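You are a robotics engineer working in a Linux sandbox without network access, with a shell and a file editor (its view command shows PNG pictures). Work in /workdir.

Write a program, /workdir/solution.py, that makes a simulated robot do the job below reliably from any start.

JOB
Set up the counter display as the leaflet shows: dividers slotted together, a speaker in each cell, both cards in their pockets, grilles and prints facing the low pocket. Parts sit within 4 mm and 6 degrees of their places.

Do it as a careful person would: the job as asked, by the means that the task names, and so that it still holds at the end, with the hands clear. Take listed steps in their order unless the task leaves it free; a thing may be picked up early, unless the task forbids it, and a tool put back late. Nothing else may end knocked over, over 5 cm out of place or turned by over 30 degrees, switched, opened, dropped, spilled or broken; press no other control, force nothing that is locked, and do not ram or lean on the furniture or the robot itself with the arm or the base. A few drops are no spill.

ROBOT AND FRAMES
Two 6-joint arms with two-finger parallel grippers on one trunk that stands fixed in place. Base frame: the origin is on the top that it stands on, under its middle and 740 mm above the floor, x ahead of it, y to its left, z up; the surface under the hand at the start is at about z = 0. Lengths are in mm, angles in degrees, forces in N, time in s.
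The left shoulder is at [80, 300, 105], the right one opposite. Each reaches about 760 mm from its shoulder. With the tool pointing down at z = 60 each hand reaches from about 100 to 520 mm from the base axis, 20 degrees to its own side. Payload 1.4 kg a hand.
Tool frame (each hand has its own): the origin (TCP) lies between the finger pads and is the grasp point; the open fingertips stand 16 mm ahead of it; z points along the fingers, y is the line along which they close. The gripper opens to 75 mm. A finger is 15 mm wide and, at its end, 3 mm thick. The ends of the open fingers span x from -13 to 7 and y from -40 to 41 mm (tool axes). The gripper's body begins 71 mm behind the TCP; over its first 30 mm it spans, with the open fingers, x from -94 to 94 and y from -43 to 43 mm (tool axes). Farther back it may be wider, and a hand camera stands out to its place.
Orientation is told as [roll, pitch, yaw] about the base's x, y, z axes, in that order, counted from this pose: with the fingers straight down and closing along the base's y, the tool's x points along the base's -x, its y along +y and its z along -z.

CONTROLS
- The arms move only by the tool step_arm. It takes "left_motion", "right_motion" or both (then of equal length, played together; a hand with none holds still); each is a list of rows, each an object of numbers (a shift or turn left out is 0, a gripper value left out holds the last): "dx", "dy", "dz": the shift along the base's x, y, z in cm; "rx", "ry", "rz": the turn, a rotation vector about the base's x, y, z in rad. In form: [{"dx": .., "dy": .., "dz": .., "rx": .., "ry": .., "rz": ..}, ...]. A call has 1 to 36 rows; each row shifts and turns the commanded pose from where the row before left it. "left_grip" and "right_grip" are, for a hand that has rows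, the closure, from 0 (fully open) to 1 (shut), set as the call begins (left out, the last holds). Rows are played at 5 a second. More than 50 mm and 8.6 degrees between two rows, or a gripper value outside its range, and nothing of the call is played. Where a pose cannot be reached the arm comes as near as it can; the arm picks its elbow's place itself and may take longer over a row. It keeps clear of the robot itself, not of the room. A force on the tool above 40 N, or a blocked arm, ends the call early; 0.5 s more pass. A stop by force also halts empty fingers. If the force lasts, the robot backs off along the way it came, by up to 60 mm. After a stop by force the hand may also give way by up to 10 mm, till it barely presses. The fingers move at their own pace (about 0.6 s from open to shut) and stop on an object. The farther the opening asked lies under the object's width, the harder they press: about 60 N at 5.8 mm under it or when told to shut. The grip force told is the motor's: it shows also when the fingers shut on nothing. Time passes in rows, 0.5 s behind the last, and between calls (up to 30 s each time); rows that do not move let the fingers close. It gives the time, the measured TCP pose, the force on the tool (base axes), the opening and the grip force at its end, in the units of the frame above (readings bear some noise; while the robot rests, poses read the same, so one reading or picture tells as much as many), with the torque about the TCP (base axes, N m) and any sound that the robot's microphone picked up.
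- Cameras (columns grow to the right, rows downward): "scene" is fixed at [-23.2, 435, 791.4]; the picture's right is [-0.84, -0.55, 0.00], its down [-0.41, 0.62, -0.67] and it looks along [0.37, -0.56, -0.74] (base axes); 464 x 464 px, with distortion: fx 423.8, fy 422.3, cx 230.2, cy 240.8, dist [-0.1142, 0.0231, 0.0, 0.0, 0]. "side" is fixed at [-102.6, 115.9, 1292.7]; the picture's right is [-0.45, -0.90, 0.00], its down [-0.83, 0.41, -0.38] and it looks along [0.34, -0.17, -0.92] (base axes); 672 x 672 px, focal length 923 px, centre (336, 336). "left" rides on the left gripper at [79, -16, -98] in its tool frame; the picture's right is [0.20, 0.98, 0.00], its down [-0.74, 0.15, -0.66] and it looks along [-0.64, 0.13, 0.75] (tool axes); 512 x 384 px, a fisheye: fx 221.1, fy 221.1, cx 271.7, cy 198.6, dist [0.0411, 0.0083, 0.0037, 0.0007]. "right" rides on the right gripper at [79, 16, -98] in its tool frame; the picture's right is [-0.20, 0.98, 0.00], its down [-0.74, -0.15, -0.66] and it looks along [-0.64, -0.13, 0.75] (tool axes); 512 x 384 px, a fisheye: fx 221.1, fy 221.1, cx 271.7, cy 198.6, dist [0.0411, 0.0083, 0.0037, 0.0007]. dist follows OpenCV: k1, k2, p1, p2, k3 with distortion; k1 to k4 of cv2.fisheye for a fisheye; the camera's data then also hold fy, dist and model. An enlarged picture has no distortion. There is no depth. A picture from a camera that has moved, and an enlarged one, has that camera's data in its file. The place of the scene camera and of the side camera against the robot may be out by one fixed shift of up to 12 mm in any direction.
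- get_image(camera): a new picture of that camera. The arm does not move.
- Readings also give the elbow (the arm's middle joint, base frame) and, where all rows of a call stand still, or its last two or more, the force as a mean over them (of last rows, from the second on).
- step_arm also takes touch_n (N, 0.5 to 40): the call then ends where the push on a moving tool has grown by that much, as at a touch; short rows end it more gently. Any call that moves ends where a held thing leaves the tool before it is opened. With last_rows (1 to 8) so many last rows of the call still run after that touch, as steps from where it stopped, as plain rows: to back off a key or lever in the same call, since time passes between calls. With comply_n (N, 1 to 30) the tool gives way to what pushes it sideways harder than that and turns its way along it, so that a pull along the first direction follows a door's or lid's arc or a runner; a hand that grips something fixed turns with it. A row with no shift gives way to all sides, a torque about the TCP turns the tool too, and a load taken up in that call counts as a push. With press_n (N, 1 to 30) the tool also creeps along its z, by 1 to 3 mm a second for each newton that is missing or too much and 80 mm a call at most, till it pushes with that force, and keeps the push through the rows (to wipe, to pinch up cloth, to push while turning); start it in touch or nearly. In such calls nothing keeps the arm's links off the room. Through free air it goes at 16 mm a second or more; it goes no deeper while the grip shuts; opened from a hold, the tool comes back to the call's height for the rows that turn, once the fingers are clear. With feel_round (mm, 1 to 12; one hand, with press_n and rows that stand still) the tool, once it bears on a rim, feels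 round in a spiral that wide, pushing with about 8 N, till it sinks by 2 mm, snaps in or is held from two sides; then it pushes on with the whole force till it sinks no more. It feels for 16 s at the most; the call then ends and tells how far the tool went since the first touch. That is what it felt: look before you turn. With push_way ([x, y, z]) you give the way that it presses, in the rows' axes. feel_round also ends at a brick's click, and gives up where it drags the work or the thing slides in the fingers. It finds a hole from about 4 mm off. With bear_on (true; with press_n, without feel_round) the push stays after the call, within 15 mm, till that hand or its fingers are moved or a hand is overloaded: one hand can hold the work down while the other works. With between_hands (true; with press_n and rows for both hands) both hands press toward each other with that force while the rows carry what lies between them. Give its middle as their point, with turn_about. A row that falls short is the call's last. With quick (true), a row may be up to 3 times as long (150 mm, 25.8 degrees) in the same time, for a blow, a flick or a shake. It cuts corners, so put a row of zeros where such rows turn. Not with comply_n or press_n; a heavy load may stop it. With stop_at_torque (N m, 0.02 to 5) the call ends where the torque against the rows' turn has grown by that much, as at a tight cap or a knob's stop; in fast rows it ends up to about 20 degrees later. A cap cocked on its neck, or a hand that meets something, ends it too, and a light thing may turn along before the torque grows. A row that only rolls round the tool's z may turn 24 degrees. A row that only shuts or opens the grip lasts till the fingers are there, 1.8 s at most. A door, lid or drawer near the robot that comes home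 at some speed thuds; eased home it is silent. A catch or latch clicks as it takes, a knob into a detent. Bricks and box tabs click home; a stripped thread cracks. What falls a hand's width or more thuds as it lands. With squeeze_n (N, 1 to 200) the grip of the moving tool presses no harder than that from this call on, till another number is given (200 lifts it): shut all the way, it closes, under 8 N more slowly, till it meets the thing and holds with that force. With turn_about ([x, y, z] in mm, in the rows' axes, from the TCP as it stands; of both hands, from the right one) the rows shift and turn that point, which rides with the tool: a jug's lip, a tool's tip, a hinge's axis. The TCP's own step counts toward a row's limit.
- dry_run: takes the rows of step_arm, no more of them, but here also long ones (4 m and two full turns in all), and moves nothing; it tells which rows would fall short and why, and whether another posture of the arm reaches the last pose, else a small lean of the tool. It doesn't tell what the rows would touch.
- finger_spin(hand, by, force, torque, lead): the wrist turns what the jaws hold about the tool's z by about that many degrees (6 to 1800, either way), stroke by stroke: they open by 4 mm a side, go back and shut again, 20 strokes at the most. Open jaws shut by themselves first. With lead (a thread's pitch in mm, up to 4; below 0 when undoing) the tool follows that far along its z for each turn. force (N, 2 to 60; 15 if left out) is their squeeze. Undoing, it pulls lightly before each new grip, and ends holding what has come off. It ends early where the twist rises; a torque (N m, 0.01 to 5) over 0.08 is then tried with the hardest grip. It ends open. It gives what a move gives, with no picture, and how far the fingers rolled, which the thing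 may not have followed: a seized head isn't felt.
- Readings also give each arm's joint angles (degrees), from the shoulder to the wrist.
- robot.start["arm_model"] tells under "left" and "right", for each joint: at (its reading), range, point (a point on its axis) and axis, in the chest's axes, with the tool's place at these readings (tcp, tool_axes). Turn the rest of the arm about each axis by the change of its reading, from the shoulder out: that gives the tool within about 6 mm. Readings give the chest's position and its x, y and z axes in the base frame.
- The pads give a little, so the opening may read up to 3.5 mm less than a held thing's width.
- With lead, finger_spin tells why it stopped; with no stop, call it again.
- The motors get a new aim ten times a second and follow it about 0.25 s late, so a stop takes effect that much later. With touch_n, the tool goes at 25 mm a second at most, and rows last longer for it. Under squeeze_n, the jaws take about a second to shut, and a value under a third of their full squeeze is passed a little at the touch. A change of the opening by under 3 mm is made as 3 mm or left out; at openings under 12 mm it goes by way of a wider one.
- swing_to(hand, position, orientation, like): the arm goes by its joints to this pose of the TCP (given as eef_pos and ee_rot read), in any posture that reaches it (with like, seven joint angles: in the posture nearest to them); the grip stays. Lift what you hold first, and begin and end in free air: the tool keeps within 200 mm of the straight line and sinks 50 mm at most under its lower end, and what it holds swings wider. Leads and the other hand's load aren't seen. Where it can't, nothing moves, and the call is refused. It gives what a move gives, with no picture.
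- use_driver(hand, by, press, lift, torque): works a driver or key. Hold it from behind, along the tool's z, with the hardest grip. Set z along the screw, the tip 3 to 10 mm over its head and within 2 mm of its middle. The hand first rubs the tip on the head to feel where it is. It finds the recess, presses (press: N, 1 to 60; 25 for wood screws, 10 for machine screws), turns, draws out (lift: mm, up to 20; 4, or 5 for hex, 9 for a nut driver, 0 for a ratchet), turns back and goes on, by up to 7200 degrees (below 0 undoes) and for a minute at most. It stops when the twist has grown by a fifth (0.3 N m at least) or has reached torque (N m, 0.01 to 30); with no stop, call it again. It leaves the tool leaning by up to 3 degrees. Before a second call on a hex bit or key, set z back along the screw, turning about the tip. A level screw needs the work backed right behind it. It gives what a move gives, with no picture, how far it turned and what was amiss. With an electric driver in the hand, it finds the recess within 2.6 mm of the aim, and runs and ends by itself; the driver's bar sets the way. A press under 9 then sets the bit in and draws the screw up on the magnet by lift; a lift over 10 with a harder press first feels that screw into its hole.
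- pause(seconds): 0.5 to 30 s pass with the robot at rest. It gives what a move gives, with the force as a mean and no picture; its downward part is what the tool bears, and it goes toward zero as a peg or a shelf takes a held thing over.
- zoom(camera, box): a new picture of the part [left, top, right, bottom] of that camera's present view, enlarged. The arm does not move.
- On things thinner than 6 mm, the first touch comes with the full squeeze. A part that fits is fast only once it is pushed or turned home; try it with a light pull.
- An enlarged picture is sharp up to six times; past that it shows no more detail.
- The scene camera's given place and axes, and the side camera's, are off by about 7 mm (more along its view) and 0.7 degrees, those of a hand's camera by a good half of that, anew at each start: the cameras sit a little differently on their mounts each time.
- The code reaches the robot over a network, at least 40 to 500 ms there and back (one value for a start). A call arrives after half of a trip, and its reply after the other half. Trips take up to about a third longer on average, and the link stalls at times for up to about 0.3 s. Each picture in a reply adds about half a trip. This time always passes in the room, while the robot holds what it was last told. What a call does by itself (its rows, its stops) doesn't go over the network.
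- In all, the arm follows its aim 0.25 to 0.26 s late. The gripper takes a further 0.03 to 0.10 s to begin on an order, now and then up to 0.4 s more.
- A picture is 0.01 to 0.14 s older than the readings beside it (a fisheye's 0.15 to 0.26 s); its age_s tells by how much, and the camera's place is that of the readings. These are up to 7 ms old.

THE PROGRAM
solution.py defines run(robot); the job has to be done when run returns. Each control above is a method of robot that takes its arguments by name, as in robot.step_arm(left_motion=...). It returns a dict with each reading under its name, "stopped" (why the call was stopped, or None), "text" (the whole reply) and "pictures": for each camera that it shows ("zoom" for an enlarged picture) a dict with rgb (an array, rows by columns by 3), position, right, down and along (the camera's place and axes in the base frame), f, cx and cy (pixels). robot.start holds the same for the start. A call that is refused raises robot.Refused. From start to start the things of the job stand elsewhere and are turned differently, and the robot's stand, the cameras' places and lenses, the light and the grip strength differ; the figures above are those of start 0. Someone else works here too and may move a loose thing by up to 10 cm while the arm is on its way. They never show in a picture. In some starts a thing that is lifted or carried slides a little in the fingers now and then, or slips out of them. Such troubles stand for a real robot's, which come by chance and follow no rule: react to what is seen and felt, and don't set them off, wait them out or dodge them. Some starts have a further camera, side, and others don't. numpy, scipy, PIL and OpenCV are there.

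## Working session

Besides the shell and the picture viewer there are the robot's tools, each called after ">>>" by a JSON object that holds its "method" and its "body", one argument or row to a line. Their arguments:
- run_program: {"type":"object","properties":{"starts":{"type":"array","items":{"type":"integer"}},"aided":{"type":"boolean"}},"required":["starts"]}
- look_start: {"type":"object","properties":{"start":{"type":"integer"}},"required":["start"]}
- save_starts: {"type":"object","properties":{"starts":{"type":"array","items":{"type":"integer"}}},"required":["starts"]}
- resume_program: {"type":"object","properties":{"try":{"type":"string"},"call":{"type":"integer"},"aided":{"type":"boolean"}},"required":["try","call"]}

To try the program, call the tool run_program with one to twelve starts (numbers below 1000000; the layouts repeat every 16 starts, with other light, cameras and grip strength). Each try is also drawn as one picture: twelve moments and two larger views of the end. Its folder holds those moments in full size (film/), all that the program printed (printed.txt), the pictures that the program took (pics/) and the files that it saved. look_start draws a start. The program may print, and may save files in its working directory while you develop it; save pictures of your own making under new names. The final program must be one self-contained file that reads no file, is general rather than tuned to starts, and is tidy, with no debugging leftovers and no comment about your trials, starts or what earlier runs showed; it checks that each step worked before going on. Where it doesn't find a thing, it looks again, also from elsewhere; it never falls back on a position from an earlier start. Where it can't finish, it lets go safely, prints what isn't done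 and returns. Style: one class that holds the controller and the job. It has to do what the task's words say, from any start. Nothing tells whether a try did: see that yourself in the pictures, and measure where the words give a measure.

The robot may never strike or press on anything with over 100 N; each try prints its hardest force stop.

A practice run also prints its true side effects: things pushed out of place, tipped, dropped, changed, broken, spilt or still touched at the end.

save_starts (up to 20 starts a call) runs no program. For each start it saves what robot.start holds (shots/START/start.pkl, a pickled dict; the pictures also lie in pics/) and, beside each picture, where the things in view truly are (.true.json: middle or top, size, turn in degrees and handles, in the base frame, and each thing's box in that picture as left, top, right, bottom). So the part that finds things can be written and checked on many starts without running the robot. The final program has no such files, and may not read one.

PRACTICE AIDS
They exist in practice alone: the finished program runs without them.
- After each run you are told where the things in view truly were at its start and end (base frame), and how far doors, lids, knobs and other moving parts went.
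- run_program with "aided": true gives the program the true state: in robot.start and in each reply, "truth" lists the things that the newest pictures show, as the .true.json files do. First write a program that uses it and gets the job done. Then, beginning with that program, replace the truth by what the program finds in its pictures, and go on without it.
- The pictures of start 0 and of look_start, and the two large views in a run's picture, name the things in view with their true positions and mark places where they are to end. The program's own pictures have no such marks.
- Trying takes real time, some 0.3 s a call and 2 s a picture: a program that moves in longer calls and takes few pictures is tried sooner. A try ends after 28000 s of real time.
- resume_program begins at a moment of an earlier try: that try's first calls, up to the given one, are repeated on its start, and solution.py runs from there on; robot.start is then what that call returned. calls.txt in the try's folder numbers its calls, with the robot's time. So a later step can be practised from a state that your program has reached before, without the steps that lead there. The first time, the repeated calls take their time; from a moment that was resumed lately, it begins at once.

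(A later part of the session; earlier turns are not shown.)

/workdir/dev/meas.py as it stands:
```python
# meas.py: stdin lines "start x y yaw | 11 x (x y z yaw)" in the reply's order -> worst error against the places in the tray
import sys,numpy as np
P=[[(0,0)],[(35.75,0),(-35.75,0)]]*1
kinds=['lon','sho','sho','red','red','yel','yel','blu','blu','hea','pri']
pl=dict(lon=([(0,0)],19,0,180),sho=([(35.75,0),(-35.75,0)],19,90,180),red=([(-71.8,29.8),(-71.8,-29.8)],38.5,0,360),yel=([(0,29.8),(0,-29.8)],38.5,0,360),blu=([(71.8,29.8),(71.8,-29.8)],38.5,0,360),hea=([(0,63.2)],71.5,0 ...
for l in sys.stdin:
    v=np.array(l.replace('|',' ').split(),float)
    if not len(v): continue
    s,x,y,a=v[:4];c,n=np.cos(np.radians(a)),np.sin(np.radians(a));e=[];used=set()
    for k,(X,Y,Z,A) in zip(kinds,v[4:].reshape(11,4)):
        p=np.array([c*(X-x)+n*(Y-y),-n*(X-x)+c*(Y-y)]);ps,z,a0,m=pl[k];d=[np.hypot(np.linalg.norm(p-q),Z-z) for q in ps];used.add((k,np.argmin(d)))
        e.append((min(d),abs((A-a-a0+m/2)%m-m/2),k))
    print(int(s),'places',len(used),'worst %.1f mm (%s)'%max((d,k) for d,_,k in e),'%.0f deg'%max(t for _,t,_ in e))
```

View /workdir/runs/036_start1011/film.png

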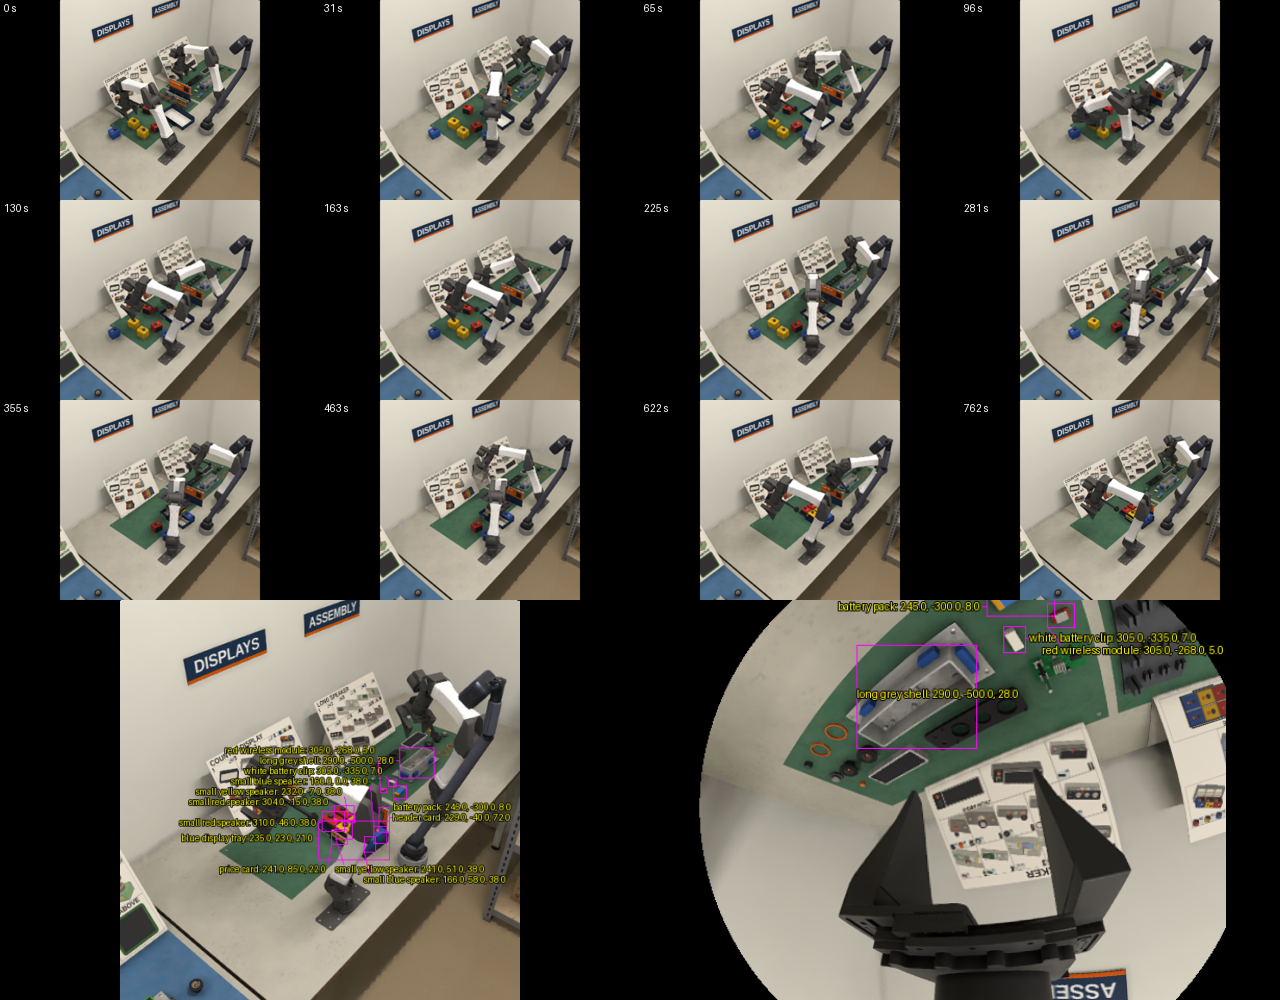

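View /workdir/runs/036_start1017/film.png

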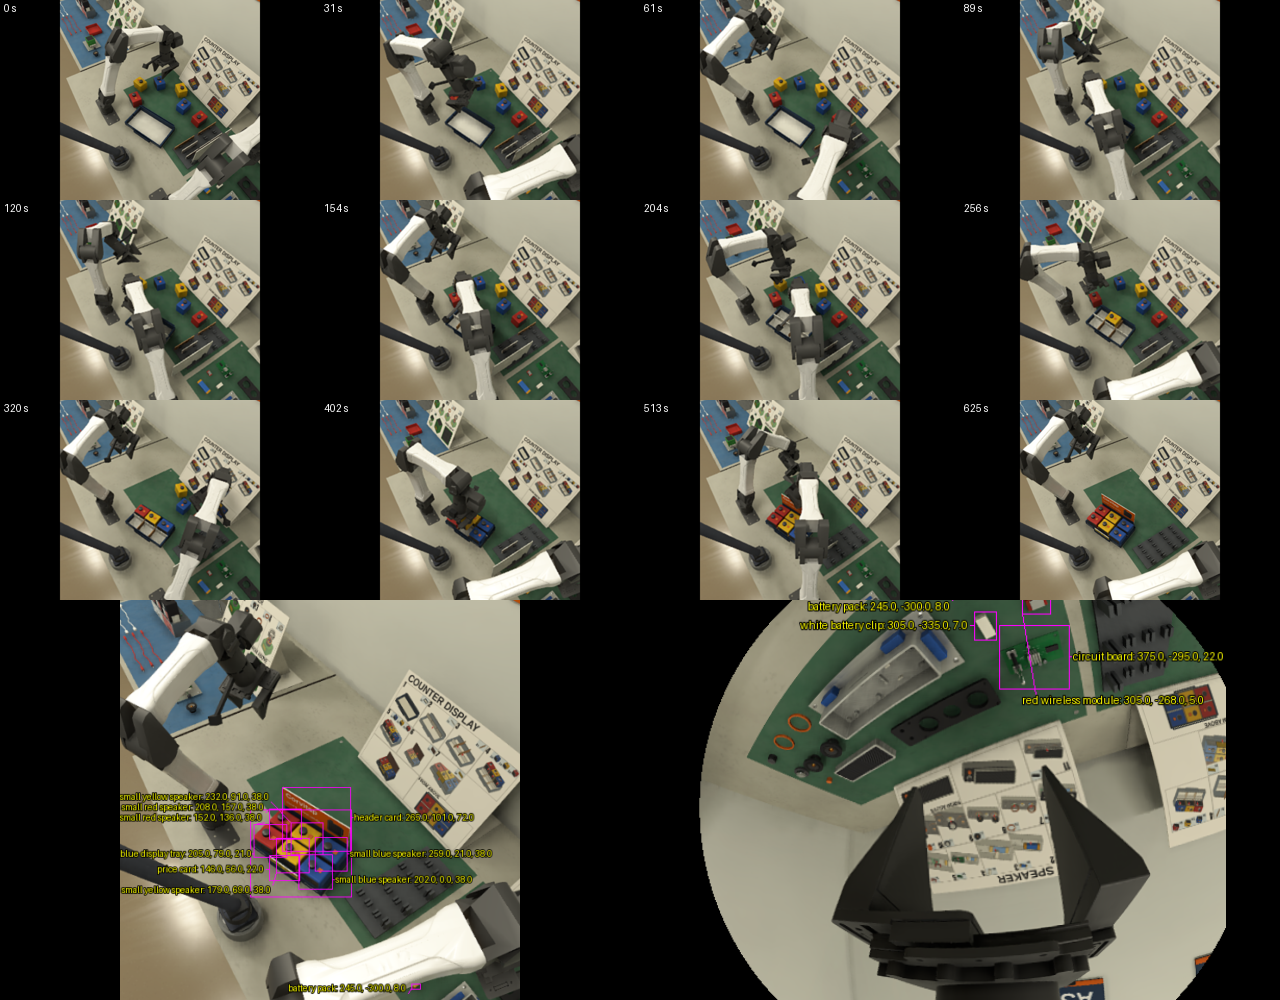

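```bash
cd /workdir && sed -n 245,296p solution.py; sed -n 680,703p solution.py; ls runs/036_start1011/film runs/036_start1011/pics | tail -30
```

```text
FLOOR, BODY_MIDDLE = 4., 29.5


def tray_shape():
    """Its front, with the low pocket, is at -y. So are the grilles and the prints of the other things."""
    parts = [box((-113.5, 113.5), (-61.1, -58.1), (4, 30), NAVY), box((-113.5, 113.5), (58.1, 61.1), (4, 42), NAVY),
             box((-113.5, 113.5), (-61.1, 61.1), (0, 4), WHITE)]
    for s in (-1, 1):
        parts.append(box((s * 110.6, s * 113.5), (-58.1, 58.1), (4, 30), NAVY))
        parts += [box((s * 106.15, s * 110.6), (t * 2.1, t * 58.1), (4, 30), NAVY) for t in (-1, 1)]
    for t, half, top in ((1, 101.7, 42), (-1, 46.7, 18)):
        parts.append(box((-half - 3, half + 3), (t * 65.25, t * 68.25), (0, top), NAVY))
        parts.append(box((-half, half), (t * 61.1, t * 65.25), (0, 4), NAVY))
        parts += [box((s * half, s * (half + 3)), (t * 61.1, t * 65.25), (0, top), NAVY) for s in (-1, 1)]
    return shape(parts)


def divider_shape(half, slots, upwards, paint):
    """A strip with slots through half of its height; their mouths are chamfered."""
    outlines = [[(-half, 0), (half, 0), (-half, 15), (half, 15)]]
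    for a, b in zip((-half,) + slots, slots + (half,)):
        outlines.append([(x + s * (abs(x) < half) * d, z)
                         for x, s in ((a, 1), (b, -1)) for d, z in ((1.9, 15), (1.9, 26), (3.8, 30))])
    return shape([solid([(x, y, z if upwards else 30 - z) for x, z in o for y in (-1.5, 1.5)], paint) for o in outlines],
                 2., [((-half, -1.5, 0), (half, 1.5, 30))])


def card_shape(half, bands):
    """A white card, printed on its front in bands of (bottom, top, paint)."""
    top = max(b[1] for b in bands)
    prints = [box((-half, half), (-1.5, -1.4), (lo, hi), paint) for lo, hi, paint in bands]
    return shape(prints + [box((-half, half), (-1.4, 1.5), (0, top), WHITE)], 2., [((-half, -1.5, 0), (half, 1.5, top))])


def speaker_shape(paint):
    knob = [(-9.25 + r * np.cos(a), r * np.sin(a), z) for a in np.radians(np.arange(0, 360, 22.5))
            for r, z in ((10.2, 56.9), (10.2, 65.5), (9.65, 66.45), (8.7, 67))]
    return shape([rounded((-33, 33), (-26, 27), (2.1, 56.9), 4.6, paint), solid(knob, SLATE),
                  box((7.9, 18.9), (-5, 5.9), (56.9, 58.6), AMBER),
                  *(box((s * 19.5, s * 26), (-15.3, 15.3), (0, 2.1), BLACK) for s in (-1, 1)),
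                  *(box((-29, 29), y, (6.85, 52.9), coat) for y, coat in (((-27, -26.9), BLACK), ((-26.9, -26), UNKNOWN)))],
                 2., [((-33, -27, 0), (33, 27, 56.9)), ((-19.5, -10.2, 56.9), (19, 10.2, 67))])


def rack_shape():
    parts = [box((-131.8, 131.8), (-60, 60), (0, 6), SLATE)]
    for y, top in ((-48, 17.7), (-16, 17.7), (16, 17.7), (48, 39.6)):
        parts += [box((x - 7.8, x + 7.8), (y + s * 1.95, y + s * 7.8), (6, top), SLATE)
                  for x in (-95, -35, 35, 95) for s in (-1, 1)]
    return shape(parts, 3.)


SPEAKERS = [f'{colour} speaker {k}' for colour in PAINTS for k in (1, 2)]


def place(kind_name, pose, depth, entry, aside, guide, gape, pitch=0, release=EYE):
    """A place in the tray. Its part is let go at `release` from its pose, and is then `depth` below the rim.

    The part comes in from `entry` above that, and on its way down keeps `aside` (along the tray's y) of taller things.
    At `hover` it is lined up. It passes the rim pushed by `guide` against a wall that stands higher, or with one end
    lower by a `pitch`. To let go, the fingers open by `gape`.
    """
    return Rec(kind=kind_name, pose=pose, release=pose @ release, depth=depth, entry=entry, aside=aside,
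               guide=guide, gape=gape, pitch=pitch, hover=depth + min(depth / 2, 7) + pitch / 2, part=None)


def steps():
    """The places, by the leaflet's steps."""
    return [[place('long divider', shift(z=FLOOR), 26, 60, 0, 0, 15, 2.3)],
            [place('short divider', shift(x, 0, FLOOR) @ turn('z', 90), 26, 60, -3, 2, 15) for x in (-35.75, 35.75)],
            *([place(colour + ' speaker', shift(x, y, FLOOR), 26, 82, -3, guide, 4)
               for colour, x in zip(PAINTS, (-71.8, 0, 71.8))] for y, guide in ((29.8, 1), (-29.8, 0))),
            [place('header card', shift(0, 63.2, FLOOR), 38, 56, 14, 0, 15, 2.3)],
            [place('price card', shift(0, -63.2, FLOOR), 8, 50, -9, 2, 4.5, 0, shift(z=10) @ turn('x', 6) @ shift(z=-4))]]


490_zoom.json
490_zoom.png
492_zoom.json
492_zoom.png
493_zoom.json
493_zoom.png
495_zoom.json
495_zoom.png
496_zoom.json
496_zoom.png
498_zoom.json
498_zoom.png
499_zoom.json
499_zoom.png
501_zoom.json
501_zoom.png
502_zoom.json
502_zoom.png
504_zoom.json
504_zoom.png
505_zoom.json
505_zoom.png
509_zoom.json
509_zoom.png
510_zoom.json
510_zoom.png
514_zoom.json
514_zoom.png
517_zoom.json
517_zoom.png
```

>>> {"method": "run_program", "body": {
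  "starts": [2011,2012,2013,2014,3003,3004,3005,3006,4000,4002,4003,4009],
  "aided": false
}}

```text
start 2011: the program ran to its end; ended at 691 s after 347 calls; force stops 0; side effects: none; picture: runs/037_start2011/film.png
truly, at the start (base frame, mm): blue display tray middle [183.0, 77.0, 21.0], turned 81.0 degrees; long divider middle [365.0, -156.0, 21.0], turned -180.0 degrees; short divider middle [436.0, -92.0, 21.0], turned -180.0 degrees; short divider middle [294.0, -92.0, 21.0], turned -180.0 degrees; small red speaker middle [476.0, 133.0, 34.0], turned 156.0 degrees; small red speaker middle [286.0, 276.0, 34.0], turned 119.0 degrees; small yellow speaker middle [249.0, 398.0, 34.0], turned -160.0 degrees; small yellow speaker middle [359.0, 94.0, 34.0], turned 61.0 degrees; small blue speaker middle [454.0, 242.0, 34.0], turned -122.0 degrees; small blue speaker middle [383.0, 430.0, 34.0], turned -53.0 degrees; header card middle [365.0, -188.0, 74.0], turned -180.0 degrees; price card middle [300.0, -124.0, 24.0], turned -180.0 degrees; circuit board middle [375.0, -295.0, 22.0], turned -93.0 degrees; white battery clip middle [305.0, -335.0, 7.0], turned -90.0 degrees; red wireless module middle [305.0, -268.0, 5.0], turned -90.0 degrees; battery pack middle [245.0, -300.0, 8.0], turned -86.0 degrees
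truly, at the end (base frame, mm): blue display tray middle [173.0, 80.0, 21.0], turned 82.0 degrees; long divider middle [172.0, 80.0, 19.0], turned -98.0 degrees; short divider middle [178.0, 116.0, 19.0], turned 172.0 degrees; short divider middle [167.0, 45.0, 19.0], turned 171.0 degrees; small red speaker middle [193.0, 4.0, 38.0], turned 82.0 degrees; small red speaker middle [133.0, 15.0, 38.0], turned 82.0 degrees; small yellow speaker middle [144.0, 85.0, 38.0], turned 82.0 degrees; small yellow speaker middle [200.0, 76.0, 38.0], turned 82.0 degrees; small blue speaker middle [153.0, 154.0, 38.0], turned 82.0 degrees; small blue speaker middle [214.0, 148.0, 38.0], turned 82.0 degrees; header card middle [111.0, 90.0, 72.0], turned 82.0 degrees; price card middle [236.0, 70.0, 22.0], turned 82.0 degrees; white battery clip middle [305.0, -335.0, 7.0], turned -90.0 degrees; battery pack middle [245.0, -300.0, 8.0], turned -86.0 degrees; long grey shell middle [290.0, -500.0, 28.0], turned -90.0 degrees; red wireless module middle [305.0, -268.0, 5.0], turned -90.0 degrees
The display is set up.

start 2012: the program ran to its end; ended at 587 s after 349 calls; force stops 0; side effects: none; picture: runs/037_start2012/film.png
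truly, at the start (base frame, mm): blue display tray middle [208.0, -197.0, 21.0], turned -91.0 degrees; long divider middle [265.0, -406.0, 21.0], turned -180.0 degrees; short divider middle [336.0, -342.0, 21.0], turned -180.0 degrees; short divider middle [194.0, -342.0, 21.0], turned -180.0 degrees; small red speaker middle [337.0, -246.0, 34.0], turned -112.0 degrees; small red speaker middle [68.0, -110.0, 34.0], turned -32.0 degrees; small yellow speaker middle [339.0, -38.0, 34.0], turned -80.0 degrees; small yellow speaker middle [172.0, 124.0, 34.0], turned -82.0 degrees; small blue speaker middle [245.0, 23.0, 34.0], turned 156.0 degrees; small blue speaker middle [117.0, -10.0, 34.0], turned -122.0 degrees; header card middle [265.0, -438.0, 74.0], turned -180.0 degrees; price card middle [200.0, -374.0, 24.0], turned -180.0 degrees; leaflet middle [501.0, -100.0, 133.0], turned -93.0 degrees; circuit board middle [275.0, -545.0, 22.0], turned -93.0 degrees; red wireless module middle [205.0, -518.0, 5.0], turned -90.0 degrees; white battery clip middle [205.0, -585.0, 7.0], turned -90.0 degrees
truly, at the end (base frame, mm): blue display tray middle [218.0, -199.0, 21.0], turned -90.0 degrees; long divider middle [219.0, -198.0, 19.0], turned -90.0 degrees; short divider middle [219.0, -162.0, 19.0], turned -179.0 degrees; short divider middle [219.0, -234.0, 19.0], turned 179.0 degrees; small red speaker middle [249.0, -126.0, 38.0], turned -90.0 degrees; small red speaker middle [190.0, -127.0, 38.0], turned -90.0 degrees; small yellow speaker middle [248.0, -196.0, 38.0], turned -89.0 degrees; small yellow speaker middle [189.0, -199.0, 38.0], turned -91.0 degrees; small blue speaker middle [188.0, -271.0, 38.0], turned -91.0 degrees; small blue speaker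 middle [248.0, -270.0, 38.0], turned -91.0 degrees; header card middle [281.0, -198.0, 72.0], turned -90.0 degrees; price card middle [154.0, -199.0, 22.0], turned -90.0 degrees; red wireless module middle [205.0, -518.0, 5.0], turned -90.0 degrees; circuit board middle [275.0, -545.0, 22.0], turned -93.0 degrees; battery pack middle [145.0, -550.0, 8.0], turned -86.0 degrees; white battery clip middle [205.0, -585.0, 7.0], turned -90.0 degrees
The display is set up.

start 2013: the program ran to its end; ended at 721 s after 347 calls; force stops 0; side effects: none; picture: runs/037_start2013/film.png
truly, at the start (base frame, mm): blue display tray middle [218.0, -105.0, 21.0], turned -50.0 degrees; long divider middle [365.0, -356.0, 21.0], turned -180.0 degrees; short divider middle [436.0, -292.0, 21.0], turned -180.0 degrees; short divider middle [294.0, -292.0, 21.0], turned -180.0 degrees; small red speaker middle [425.0, -177.0, 34.0], turned -168.0 degrees; small red speaker middle [180.0, 81.0, 34.0], turned -104.0 degrees; small yellow speaker middle [407.0, 174.0, 34.0], turned 24.0 degrees; small yellow speaker middle [413.0, 27.0, 34.0], turned 164.0 degrees; small blue speaker middle [400.0, -78.0, 34.0], turned -10.0 degrees; small blue speaker middle [508.0, 183.0, 34.0], turned 153.0 degrees; header card middle [365.0, -388.0, 74.0], turned -180.0 degrees; price card middle [300.0, -324.0, 24.0], turned -180.0 degrees; red wireless module middle [305.0, -468.0, 5.0], turned -90.0 degrees; circuit board middle [375.0, -495.0, 22.0], turned -93.0 degrees; leaflet middle [621.0, -140.0, 133.0], turned -92.0 degrees; battery pack middle [245.0, -500.0, 8.0], turned -86.0 degrees
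truly, at the end (base frame, mm): blue display tray middle [225.0, -101.0, 21.0], turned -50.0 degrees; long divider middle [225.0, -100.0, 19.0], turned 130.0 degrees; short divider middle [249.0, -128.0, 19.0], turned -140.0 degrees; short divider middle [202.0, -72.0, 19.0], turned -139.0 degrees; small red speaker middle [156.0, -65.0, 38.0], turned -50.0 degrees; small red speaker middle [203.0, -25.0, 38.0], turned -50.0 degrees; small yellow speaker middle [248.0, -79.0, 38.0], turned -50.0 degrees; small yellow speaker middle [204.0, -118.0, 38.0], turned -50.0 degrees; small blue speaker middle [295.0, -136.0, 38.0], turned -51.0 degrees; small blue speaker middle [247.0, -175.0, 38.0], turned -50.0 degrees; header card middle [274.0, -61.0, 72.0], turned -50.0 degrees; price card middle [177.0, -142.0, 22.0], turned -50.0 degrees; red wireless module middle [305.0, -468.0, 5.0], turned -90.0 degrees; battery pack middle [245.0, -500.0, 8.0], turned -86.0 degrees; white battery clip middle [305.0, -535.0, 7.0], turned -90.0 degrees; circuit board middle [375.0, -495.0, 22.0], turned -93.0 degrees
Trouble: the right arm was stopped: stopped in row 6 (right hand): the held thing left the tool; the commanded pose is now the measured one.
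The display is set up.

start 2014: the program ran to its end; ended at 500 s after 325 calls; force stops 0; side effects: none; picture: runs/037_start2014/film.png
truly, at the start (base frame, mm): blue display tray middle [269.0, -123.0, 21.0], turned -93.0 degrees; long divider middle [365.0, -356.0, 21.0], turned -180.0 degrees; short divider middle [436.0, -292.0, 21.0], turned -180.0 degrees; short divider middle [294.0, -292.0, 21.0], turned -180.0 degrees; small red speaker middle [431.0, -205.0, 34.0], turned -75.0 degrees; small red speaker middle [378.0, 158.0, 34.0], turned 177.0 degrees; small yellow speaker middle [380.0, 44.0, 34.0], turned 172.0 degrees; small yellow speaker middle [133.0, -77.0, 34.0], turned 36.0 degrees; small blue speaker middle [470.0, -98.0, 34.0], turned -159.0 degrees; small blue speaker middle [524.0, 234.0, 34.0], turned -7.0 degrees; header card middle [365.0, -388.0, 74.0], turned -180.0 degrees; price card middle [300.0, -324.0, 24.0], turned -180.0 degrees; red wireless module middle [305.0, -468.0, 5.0], turned -90.0 degrees; circuit board middle [375.0, -495.0, 22.0], turned -93.0 degrees; battery pack middle [245.0, -500.0, 8.0], turned -86.0 degrees; white battery clip middle [305.0, -535.0, 7.0], turned -90.0 degrees
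truly, at the end (base frame, mm): blue display tray middle [273.0, -125.0, 21.0], turned -93.0 degrees; long divider middle [273.0, -124.0, 19.0], turned -93.0 degrees; short divider middle [271.0, -159.0, 19.0], turned 177.0 degrees; short divider middle [275.0, -88.0, 19.0], turned 179.0 degrees; small red speaker middle [307.0, -54.0, 38.0], turned -93.0 degrees; small red speaker middle [246.0, -51.0, 38.0], turned -93.0 degrees; small yellow speaker middle [245.0, -123.0, 38.0], turned -93.0 degrees; small yellow speaker middle [303.0, -124.0, 38.0], turned -92.0 degrees; small blue speaker middle [300.0, -199.0, 38.0], turned -93.0 degrees; small blue speaker middle [238.0, -192.0, 38.0], turned -93.0 degrees; header card middle [336.0, -126.0, 72.0], turned -93.0 degrees; price card middle [210.0, -122.0, 22.0], turned -93.0 degrees; red wireless module middle [305.0, -468.0, 5.0], turned -90.0 degrees; battery pack middle [245.0, -500.0, 8.0], turned -86.0 degrees; white battery clip middle [305.0, -535.0, 7.0], turned -90.0 degrees; circuit board middle [375.0, -495.0, 22.0], turned -93.0 degrees
The display is set up.

start 3003: the program ran to its end; ended at 597 s after 373 calls; force stops 0; side effects: none; picture: runs/037_start3003/film.png
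truly, at the start (base frame, mm): blue display tray middle [183.0, 77.0, 21.0], turned 81.0 degrees; long divider middle [365.0, -156.0, 21.0], turned -180.0 degrees; short divider middle [436.0, -92.0, 21.0], turned -180.0 degrees; short divider middle [294.0, -92.0, 21.0], turned -180.0 degrees; small red speaker middle [476.0, 133.0, 34.0], turned 156.0 degrees; small red speaker middle [286.0, 276.0, 34.0], turned 119.0 degrees; small yellow speaker middle [249.0, 398.0, 34.0], turned -160.0 degrees; small yellow speaker middle [359.0, 94.0, 34.0], turned 61.0 degrees; small blue speaker middle [454.0, 242.0, 34.0], turned -122.0 degrees; small blue speaker middle [383.0, 430.0, 34.0], turned -53.0 degrees; header card middle [365.0, -188.0, 74.0], turned -180.0 degrees; price card middle [300.0, -124.0, 24.0], turned -180.0 degrees; circuit board middle [375.0, -295.0, 22.0], turned -93.0 degrees; white battery clip middle [305.0, -335.0, 7.0], turned -90.0 degrees; red wireless module middle [305.0, -268.0, 5.0], turned -90.0 degrees; battery pack middle [245.0, -300.0, 8.0], turned -86.0 degrees
truly, at the end (base frame, mm): blue display tray middle [176.0, 81.0, 21.0], turned 82.0 degrees; long divider middle [176.0, 82.0, 19.0], turned -98.0 degrees; short divider middle [181.0, 117.0, 19.0], turned 172.0 degrees; short divider middle [171.0, 47.0, 19.0], turned 170.0 degrees; small red speaker middle [197.0, 6.0, 38.0], turned 82.0 degrees; small red speaker middle [136.0, 16.0, 38.0], turned 82.0 degrees; small yellow speaker middle [147.0, 87.0, 38.0], turned 82.0 degrees; small yellow speaker middle [204.0, 77.0, 38.0], turned 82.0 degrees; small blue speaker middle [156.0, 157.0, 38.0], turned 82.0 degrees; small blue speaker middle [217.0, 148.0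, 38.0], turned 82.0 degrees; header card middle [114.0, 92.0, 72.0], turned 82.0 degrees; price card middle [239.0, 71.0, 22.0], turned 82.0 degrees; white battery clip middle [305.0, -335.0, 7.0], turned -90.0 degrees; battery pack middle [245.0, -300.0, 8.0], turned -86.0 degrees; long grey shell middle [290.0, -500.0, 28.0], turned -90.0 degrees; red wireless module middle [305.0, -268.0, 5.0], turned -90.0 degrees
Trouble: the left hand did not get the short divider 1.
Trouble: the yellow speaker 1 has moved.
The display is set up.

start 3004: the program ran to its end; ended at 553 s after 346 calls; force stops 0; side effects: none; picture: runs/037_start3004/film.png
truly, at the start (base frame, mm): blue display tray middle [208.0, -197.0, 21.0], turned -91.0 degrees; long divider middle [265.0, -406.0, 21.0], turned -180.0 degrees; short divider middle [336.0, -342.0, 21.0], turned -180.0 degrees; short divider middle [194.0, -342.0, 21.0], turned -180.0 degrees; small red speaker middle [337.0, -246.0, 34.0], turned -112.0 degrees; small red speaker middle [68.0, -110.0, 34.0], turned -32.0 degrees; small yellow speaker middle [339.0, -38.0, 34.0], turned -80.0 degrees; small yellow speaker middle [172.0, 124.0, 34.0], turned -82.0 degrees; small blue speaker middle [245.0, 23.0, 34.0], turned 156.0 degrees; small blue speaker middle [117.0, -10.0, 34.0], turned -122.0 degrees; header card middle [265.0, -438.0, 74.0], turned -180.0 degrees; price card middle [200.0, -374.0, 24.0], turned -180.0 degrees; leaflet middle [501.0, -100.0, 133.0], turned -93.0 degrees; circuit board middle [275.0, -545.0, 22.0], turned -93.0 degrees; red wireless module middle [205.0, -518.0, 5.0], turned -90.0 degrees; white battery clip middle [205.0, -585.0, 7.0], turned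 -90.0 degrees
truly, at the end (base frame, mm): blue display tray middle [213.0, -199.0, 21.0], turned -90.0 degrees; long divider middle [214.0, -199.0, 19.0], turned 90.0 degrees; short divider middle [214.0, -163.0, 19.0], turned -180.0 degrees; short divider middle [214.0, -235.0, 19.0], turned -179.0 degrees; small red speaker middle [244.0, -127.0, 38.0], turned -90.0 degrees; small red speaker middle [185.0, -127.0, 38.0], turned -89.0 degrees; small yellow speaker middle [244.0, -197.0, 38.0], turned -90.0 degrees; small yellow speaker middle [185.0, -200.0, 38.0], turned -92.0 degrees; small blue speaker middle [182.0, -270.0, 38.0], turned -90.0 degrees; small blue speaker middle [243.0, -272.0, 38.0], turned -90.0 degrees; header card middle [277.0, -199.0, 72.0], turned -90.0 degrees; price card middle [151.0, -199.0, 22.0], turned -90.0 degrees; red wireless module middle [205.0, -518.0, 5.0], turned -90.0 degrees; circuit board middle [275.0, -545.0, 22.0], turned -93.0 degrees; battery pack middle [145.0, -550.0, 8.0], turned -86.0 degrees; white battery clip middle [205.0, -585.0, 7.0], turned -90.0 degrees
The display is set up.

start 3005: the program ran to its end; ended at 585 s after 363 calls; force stops 0; side effects: none; picture: runs/037_start3005/film.png
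truly, at the start (base frame, mm): blue display tray middle [218.0, -105.0, 21.0], turned -50.0 degrees; long divider middle [365.0, -356.0, 21.0], turned -180.0 degrees; short divider middle [436.0, -292.0, 21.0], turned -180.0 degrees; short divider middle [294.0, -292.0, 21.0], turned -180.0 degrees; small red speaker middle [425.0, -177.0, 34.0], turned -168.0 degrees; small red speaker middle [180.0, 81.0, 34.0], turned -104.0 degrees; small yellow speaker middle [407.0, 174.0, 34.0], turned 24.0 degrees; small yellow speaker middle [413.0, 27.0, 34.0], turned 164.0 degrees; small blue speaker middle [400.0, -78.0, 34.0], turned -10.0 degrees; small blue speaker middle [508.0, 183.0, 34.0], turned 153.0 degrees; header card middle [365.0, -388.0, 74.0], turned -180.0 degrees; price card middle [300.0, -324.0, 24.0], turned -180.0 degrees; circuit board middle [375.0, -495.0, 22.0], turned -93.0 degrees; leaflet middle [621.0, -140.0, 133.0], turned -92.0 degrees; battery pack middle [245.0, -500.0, 8.0], turned -86.0 degrees; white battery clip middle [305.0, -535.0, 7.0], turned -90.0 degrees
truly, at the end (base frame, mm): blue display tray middle [224.0, -101.0, 21.0], turned -49.0 degrees; long divider middle [224.0, -101.0, 19.0], turned 131.0 degrees; short divider middle [247.0, -128.0, 19.0], turned -139.0 degrees; short divider middle [200.0, -74.0, 19.0], turned -138.0 degrees; small red speaker middle [154.0, -68.0, 38.0], turned -49.0 degrees; small red speaker middle [200.0, -27.0, 38.0], turned -49.0 degrees; small yellow speaker middle [245.0, -80.0, 38.0], turned -48.0 degrees; small yellow speaker middle [203.0, -120.0, 38.0], turned -49.0 degrees; small blue speaker middle [294.0, -136.0, 38.0], turned -49.0 degrees; small blue speaker middle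 [247.0, -175.0, 38.0], turned -49.0 degrees; header card middle [272.0, -61.0, 72.0], turned -49.0 degrees; price card middle [175.0, -143.0, 22.0], turned -49.0 degrees; red wireless module middle [305.0, -468.0, 5.0], turned -90.0 degrees; battery pack middle [245.0, -500.0, 8.0], turned -86.0 degrees; white battery clip middle [305.0, -535.0, 7.0], turned -90.0 degrees; circuit board middle [375.0, -495.0, 22.0], turned -93.0 degrees
The display is set up.

start 3006: the program ran to its end; ended at 625 s after 342 calls; force stops 0; side effects: none; picture: runs/037_start3006/film.png
truly, at the start (base frame, mm): blue display tray middle [269.0, -123.0, 21.0], turned -93.0 degrees; long divider middle [365.0, -356.0, 21.0], turned -180.0 degrees; short divider middle [436.0, -292.0, 21.0], turned -180.0 degrees; short divider middle [294.0, -292.0, 21.0], turned -180.0 degrees; small red speaker middle [431.0, -205.0, 34.0], turned -75.0 degrees; small red speaker middle [378.0, 158.0, 34.0], turned 177.0 degrees; small yellow speaker middle [380.0, 44.0, 34.0], turned 172.0 degrees; small yellow speaker middle [133.0, -77.0, 34.0], turned 36.0 degrees; small blue speaker middle [470.0, -98.0, 34.0], turned -159.0 degrees; small blue speaker middle [524.0, 234.0, 34.0], turned -7.0 degrees; header card middle [365.0, -388.0, 74.0], turned -180.0 degrees; price card middle [300.0, -324.0, 24.0], turned -180.0 degrees; circuit board middle [375.0, -495.0, 22.0], turned -93.0 degrees; battery pack middle [245.0, -500.0, 8.0], turned -86.0 degrees; white battery clip middle [305.0, -535.0, 7.0], turned -90.0 degrees; leaflet middle [628.0, -113.0, 133.0], turned -89.0 degrees
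truly, at the end (base frame, mm): blue display tray middle [273.0, -126.0, 21.0], turned -93.0 degrees; long divider middle [274.0, -126.0, 19.0], turned -93.0 degrees; short divider middle [272.0, -161.0, 19.0], turned 177.0 degrees; short divider middle [275.0, -90.0, 19.0], turned 178.0 degrees; small red speaker middle [307.0, -55.0, 38.0], turned -93.0 degrees; small red speaker middle [246.0, -52.0, 38.0], turned -94.0 degrees; small yellow speaker middle [245.0, -125.0, 38.0], turned -93.0 degrees; small yellow speaker middle [304.0, -126.0, 38.0], turned -92.0 degrees; small blue speaker middle [301.0, -200.0, 38.0], turned -93.0 degrees; small blue speaker middle [239.0, -196.0, 38.0], turned -93.0 degrees; header card middle [336.0, -128.0, 72.0], turned -93.0 degrees; price card middle [211.0, -123.0, 22.0], turned -93.0 degrees; red wireless module middle [305.0, -468.0, 5.0], turned -90.0 degrees; battery pack middle [245.0, -500.0, 8.0], turned -86.0 degrees; white battery clip middle [305.0, -535.0, 7.0], turned -90.0 degrees; circuit board middle [375.0, -495.0, 22.0], turned -93.0 degrees
The display is set up.

start 4000: the program ran to its end; ended at 632 s after 406 calls; force stops 0; side effects: none; picture: runs/037_start4000/film.png
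truly, at the start (base frame, mm): blue display tray middle [246.0, -109.0, 21.0], turned 6.0 degrees; long divider middle [365.0, -356.0, 21.0], turned -180.0 degrees; short divider middle [436.0, -292.0, 21.0], turned -180.0 degrees; short divider middle [294.0, -292.0, 21.0], turned -180.0 degrees; small red speaker middle [441.0, -190.0, 34.0], turned -144.0 degrees; small red speaker middle [449.0, -83.0, 34.0], turned -91.0 degrees; small yellow speaker middle [530.0, 142.0, 34.0], turned 10.0 degrees; small yellow speaker middle [451.0, 17.0, 34.0], turned -70.0 degrees; small blue speaker middle [192.0, 78.0, 34.0], turned -34.0 degrees; small blue speaker middle [342.0, 51.0, 34.0], turned -119.0 degrees; header card middle [365.0, -388.0, 74.0], turned -180.0 degrees; price card middle [300.0, -324.0, 24.0], turned -180.0 degrees; circuit board middle [375.0, -495.0, 22.0], turned -93.0 degrees; leaflet middle [629.0, -142.0, 133.0], turned -91.0 degrees; battery pack middle [245.0, -500.0, 8.0], turned -86.0 degrees; white battery clip middle [305.0, -535.0, 7.0], turned -90.0 degrees
truly, at the end (base frame, mm): blue display tray middle [246.0, -102.0, 21.0], turned 6.0 degrees; long divider middle [245.0, -102.0, 19.0], turned -174.0 degrees; short divider middle [281.0, -98.0, 19.0], turned -85.0 degrees; short divider middle [209.0, -106.0, 19.0], turned -86.0 degrees; small red speaker middle [177.0, -140.0, 38.0], turned 6.0 degrees; small red speaker middle [172.0, -80.0, 38.0], turned 6.0 degrees; small yellow speaker middle [247.0, -130.0, 38.0], turned 6.0 degrees; small yellow speaker middle [244.0, -72.0, 38.0], turned 6.0 degrees; small blue speaker middle [314.0, -66.0, 38.0], turned 6.0 degrees; small blue speaker middle [321.0, -125.0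, 38.0], turned 6.0 degrees; header card middle [240.0, -39.0, 72.0], turned 6.0 degrees; price card middle [252.0, -164.0, 22.0], turned 6.0 degrees; red wireless module middle [305.0, -468.0, 5.0], turned -90.0 degrees; battery pack middle [245.0, -500.0, 8.0], turned -86.0 degrees; white battery clip middle [305.0, -535.0, 7.0], turned -90.0 degrees; circuit board middle [375.0, -495.0, 22.0], turned -93.0 degrees
The display is set up.

start 4002: the program ran to its end; ended at 1081 s after 480 calls; force stops 0; side effects: none; picture: runs/037_start4002/film.png
truly, at the start (base frame, mm): blue display tray middle [188.0, -54.0, 21.0], turned 1.0 degrees; long divider middle [365.0, -356.0, 21.0], turned -180.0 degrees; short divider middle [436.0, -292.0, 21.0], turned -180.0 degrees; short divider middle [294.0, -292.0, 21.0], turned -180.0 degrees; small red speaker middle [404.0, -211.0, 34.0], turned 146.0 degrees; small red speaker middle [227.0, 105.0, 34.0], turned -59.0 degrees; small yellow speaker middle [406.0, 10.0, 34.0], turned -133.0 degrees; small yellow speaker middle [353.0, 121.0, 34.0], turned -176.0 degrees; small blue speaker middle [420.0, -90.0, 34.0], turned 156.0 degrees; small blue speaker middle [363.0, 256.0, 34.0], turned -123.0 degrees; header card middle [365.0, -388.0, 74.0], turned -180.0 degrees; price card middle [300.0, -324.0, 24.0], turned -180.0 degrees; circuit board middle [375.0, -495.0, 22.0], turned -93.0 degrees; leaflet middle [616.0, -148.0, 133.0], turned -90.0 degrees; battery pack middle [245.0, -500.0, 8.0], turned -86.0 degrees; white battery clip middle [305.0, -535.0, 7.0], turned -90.0 degrees
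truly, at the end (base frame, mm): blue display tray middle [193.0, -45.0, 21.0], turned 2.0 degrees; long divider middle [193.0, -44.0, 19.0], turned -178.0 degrees; short divider middle [229.0, -43.0, 19.0], turned -88.0 degrees; short divider middle [157.0, -45.0, 19.0], turned -86.0 degrees; small red speaker middle [121.0, -75.0, 38.0], turned 2.0 degrees; small red speaker middle [119.0, -17.0, 38.0], turned 2.0 degrees; small yellow speaker middle [195.0, -73.0, 38.0], turned 2.0 degrees; small yellow speaker middle [190.0, -14.0, 38.0], turned 2.0 degrees; small blue speaker middle [265.0, -73.0, 38.0], turned 2.0 degrees; small blue speaker middle [263.0, -12.0, 38.0], turned 2.0 degrees; header card middle [191.0, 18.0, 72.0], turned 2.0 degrees; price card middle [195.0, -107.0, 22.0], turned 2.0 degrees; red wireless module middle [305.0, -468.0, 5.0], turned -90.0 degrees; battery pack middle [245.0, -500.0, 8.0], turned -86.0 degrees; white battery clip middle [305.0, -535.0, 7.0], turned -90.0 degrees; circuit board middle [375.0, -495.0, 22.0], turned -93.0 degrees
Trouble: the right arm was stopped: stopped in row 7 (right hand): the held thing left the tool; the commanded pose is now the measured one.
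Trouble: the right arm was stopped: stopped in row 8 (right hand): the held thing left the tool; the commanded pose is now the measured one.
The display is set up.

start 4003: the program ran to its end; ended at 603 s after 357 calls; force stops 0; side effects: none; picture: runs/037_start4003/film.png
truly, at the start (base frame, mm): blue display tray middle [228.0, 28.0, 21.0], turned 173.0 degrees; long divider middle [365.0, -156.0, 21.0], turned -180.0 degrees; short divider middle [436.0, -92.0, 21.0], turned -180.0 degrees; short divider middle [294.0, -92.0, 21.0], turned -180.0 degrees; small red speaker middle [433.0, 109.0, 34.0], turned -165.0 degrees; small red speaker middle [264.0, 205.0, 34.0], turned -105.0 degrees; small yellow speaker middle [300.0, 303.0, 34.0], turned 4.0 degrees; small yellow speaker middle [408.0, 280.0, 34.0], turned 5.0 degrees; small blue speaker middle [162.0, 220.0, 34.0], turned -126.0 degrees; small blue speaker middle [443.0, 427.0, 34.0], turned 82.0 degrees; header card middle [365.0, -188.0, 74.0], turned -180.0 degrees; price card middle [300.0, -124.0, 24.0], turned -180.0 degrees; circuit board middle [375.0, -295.0, 22.0], turned -93.0 degrees; white battery clip middle [305.0, -335.0, 7.0], turned -90.0 degrees; red wireless module middle [305.0, -268.0, 5.0], turned -90.0 degrees; battery pack middle [245.0, -300.0, 8.0], turned -86.0 degrees
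truly, at the end (base frame, mm): blue display tray middle [223.0, 29.0, 21.0], turned 175.0 degrees; long divider middle [224.0, 29.0, 19.0], turned 175.0 degrees; short divider middle [188.0, 32.0, 19.0], turned -96.0 degrees; short divider middle [260.0, 25.0, 19.0], turned -96.0 degrees; small red speaker middle [298.0, 53.0, 38.0], turned 175.0 degrees; small red speaker middle [293.0, -8.0, 38.0], turned 175.0 degrees; small yellow speaker middle [219.0, 0.0, 38.0], turned 174.0 degrees; small yellow speaker middle [228.0, 59.0, 38.0], turned 175.0 degrees; small blue speaker middle [154.0, 65.0, 38.0], turned 175.0 degrees; small blue speaker middle [149.0, 7.0, 38.0], turned 175.0 degrees; header card middle [217.0, -34.0, 72.0], turned 175.0 degrees; price card middle [227.0, 91.0, 22.0], turned 175.0 degrees; white battery clip middle [305.0, -335.0, 7.0], turned -90.0 degrees; battery pack middle [245.0, -300.0, 8.0], turned -86.0 degrees; long grey shell middle [290.0, -500.0, 28.0], turned -90.0 degrees; red wireless module middle [305.0, -268.0, 5.0], turned -90.0 degrees
Trouble: the blue speaker 2 has moved.
The display is set up.

start 4009: the program ran to its end; ended at 948 s after 442 calls; force stops 0; side effects: none; picture: runs/037_start4009/film.png
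truly, at the start (base frame, mm): blue display tray middle [201.0, 78.0, 21.0], turned -69.0 degrees; long divider middle [365.0, -156.0, 21.0], turned -180.0 degrees; short divider middle [436.0, -92.0, 21.0], turned -180.0 degrees; short divider middle [294.0, -92.0, 21.0], turned -180.0 degrees; small red speaker middle [434.0, -31.0, 34.0], turned 5.0 degrees; small red speaker middle [219.0, 259.0, 34.0], turned -95.0 degrees; small yellow speaker middle [472.0, 177.0, 34.0], turned 74.0 degrees; small yellow speaker middle [298.0, 343.0, 34.0], turned 102.0 degrees; small blue speaker middle [414.0, 78.0, 34.0], turned -166.0 degrees; small blue speaker middle [396.0, 290.0, 34.0], turned -102.0 degrees; header card middle [365.0, -188.0, 74.0], turned -180.0 degrees; price card middle [300.0, -124.0, 24.0], turned -180.0 degrees; circuit board middle [375.0, -295.0, 22.0], turned -93.0 degrees; white battery clip middle [305.0, -335.0, 7.0], turned -90.0 degrees; red wireless module middle [305.0, -268.0, 5.0], turned -90.0 degrees; battery pack middle [245.0, -300.0, 8.0], turned -86.0 degrees
truly, at the end (base frame, mm): blue display tray middle [211.0, 77.0, 21.0], turned -68.0 degrees; long divider middle [211.0, 77.0, 19.0], turned -68.0 degrees; short divider middle [198.0, 111.0, 19.0], turned -157.0 degrees; short divider middle [225.0, 44.0, 19.0], turned -158.0 degrees; small red speaker middle [157.0, 133.0, 38.0], turned -68.0 degrees; small red speaker middle [213.0, 156.0, 38.0], turned -68.0 degrees; small yellow speaker middle [186.0, 65.0, 38.0], turned -68.0 degrees; small yellow speaker middle [239.0, 90.0, 38.0], turned -68.0 degrees; small blue speaker middle [209.0, -1.0, 38.0], turned -69.0 degrees; small blue speaker middle [265.0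, 20.0, 38.0], turned -68.0 degrees; header card middle [270.0, 100.0, 72.0], turned -68.0 degrees; price card middle [153.0, 55.0, 22.0], turned -68.0 degrees; white battery clip middle [305.0, -335.0, 7.0], turned -90.0 degrees; battery pack middle [245.0, -300.0, 8.0], turned -86.0 degrees; red wireless module middle [305.0, -268.0, 5.0], turned -90.0 degrees; circuit board middle [375.0, -295.0, 22.0], turned -93.0 degrees
The display is set up.
```

```bash
cd /workdir && cat > /tmp/m037.txt <<'E'
2011 173 80 82 | 172 80 19 -98 178 116 19 172 167 45 19 171 193 4 38 82 133 15 38 82 144 85 38 82 200 76 38 82 153 154 38 82 214 148 38 82 111 90 72 82 236 70 22 82
2012 218 -199 -90 | 219 -198 19 -90 219 -162 19 -179 219 -234 19 179 249 -126 38 -90 190 -127 38 -90 248 -196 38 -89 189 -199 38 -91 188 -271 38 -91 248 -270 38 -91 281 -198 72 -90 154 -199 22 -90
2013 225 -101 -50 | 225 -100 19 130 249 -128 19 -140 202 -72 19 -139 156 -65 38 -50 203 -25 38 -50 248 -79 38 -50 204 -118 38 -50 295 -136 38 -51 247 -175 38 -50 274 -61 72 -50 177 -142 22 -50
2014 273 -125 -93 | 273 -124 19 -93 271 -159 19 177 275 -88 19 179 307 -54 38 -93 246 -51 38 -93 245 -123 38 -93 303 -124 38 -92 300 -199 38 -93 238 -192 38 -93 336 -126 72 -93 210 -122 22 -93
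3003 176 81 82 | 176 82 19 -98 181 117 19 172 171 47 19 170 197 6 38 82 136 16 38 82 147 87 38 82 204 77 38 82 156 157 38 82 217 148 38 82 114 92 72 82 239 71 22 82
3004 213 -199 -90 | 214 -199 19 90 214 -163 19 -180 214 -235 19 -179 244 -127 38 -90 185 -127 38 -89 244 -197 38 -90 185 -200 38 -92 182 -270 38 -90 243 -272 38 -90 277 -199 72 -90 151 -199 22 -90
3005 224 -101 -49 | 224 -101 19 131 247 -128 19 -139 200 -74 19 -138 154 -68 38 -49 200 -27 38 -49 245 -80 38 -48 203 -120 38 -49 294 -136 38 -49 247 -175 38 -49 272 -61 72 -49 175 -143 22 -49
3006 273 -126 -93 | 274 -126 19 -93 272 -161 19 177 275 -90 19 178 307 -55 38 -93 246 -52 38 -94 245 -125 38 -93 304 -126 38 -92 301 -200 38 -93 239 -196 38 -93 336 -128 72 -93 211 -123 22 -93
4000 246 -102 6 | 245 -102 19 -174 281 -98 19 -85 209 -106 19 -86 177 -140 38 6 172 -80 38 6 247 -130 38 6 244 -72 38 6 314 -66 38 6 321 -125 38 6 240 -39 72 6 252 -164 22 6
4002 193 -45 2 | 193 -44 19 -178 229 -43 19 -88 157 -45 19 -86 121 -75 38 2 119 -17 38 2 195 -73 38 2 190 -14 38 2 265 -73 38 2 263 -12 38 2 191 18 72 2 195 -107 22 2
4003 223 29 175 | 224 29 19 175 188 32 19 -96 260 25 19 -96 298 53 38 175 293 -8 38 175 219 0 38 174 228 59 38 175 154 65 38 175 149 7 38 175 217 -34 72 175 227 91 22 175
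4009 211 77 -68 | 211 77 19 -68 198 111 19 -157 225 44 19 -158 157 133 38 -68 213 156 38 -68 186 65 38 -68 239 90 38 -68 209 -1 38 -69 265 20 38 -68 270 100 72 -68 153 55 22 -68
E
python3 dev/meas.py < /tmp/m037.txt; cmp solution.py runs/037_start4009/solution.py && echo same file
```

```text
2011 places 11 worst 2.6 mm (yel) 1 deg
2012 places 11 worst 3.0 mm (yel) 1 deg
2013 places 11 worst 2.9 mm (yel) 1 deg
2014 places 11 worst 3.5 mm (blu) 2 deg
3003 places 11 worst 2.3 mm (hea) 2 deg
3004 places 11 worst 2.4 mm (yel) 2 deg
3005 places 11 worst 2.1 mm (yel) 1 deg
3006 places 11 worst 2.2 mm (blu) 1 deg
4000 places 11 worst 2.7 mm (yel) 2 deg
4002 places 11 worst 2.7 mm (red) 2 deg
4003 places 11 worst 2.5 mm (yel) 1 deg
4009 places 11 worst 2.8 mm (yel) 1 deg
same file
```

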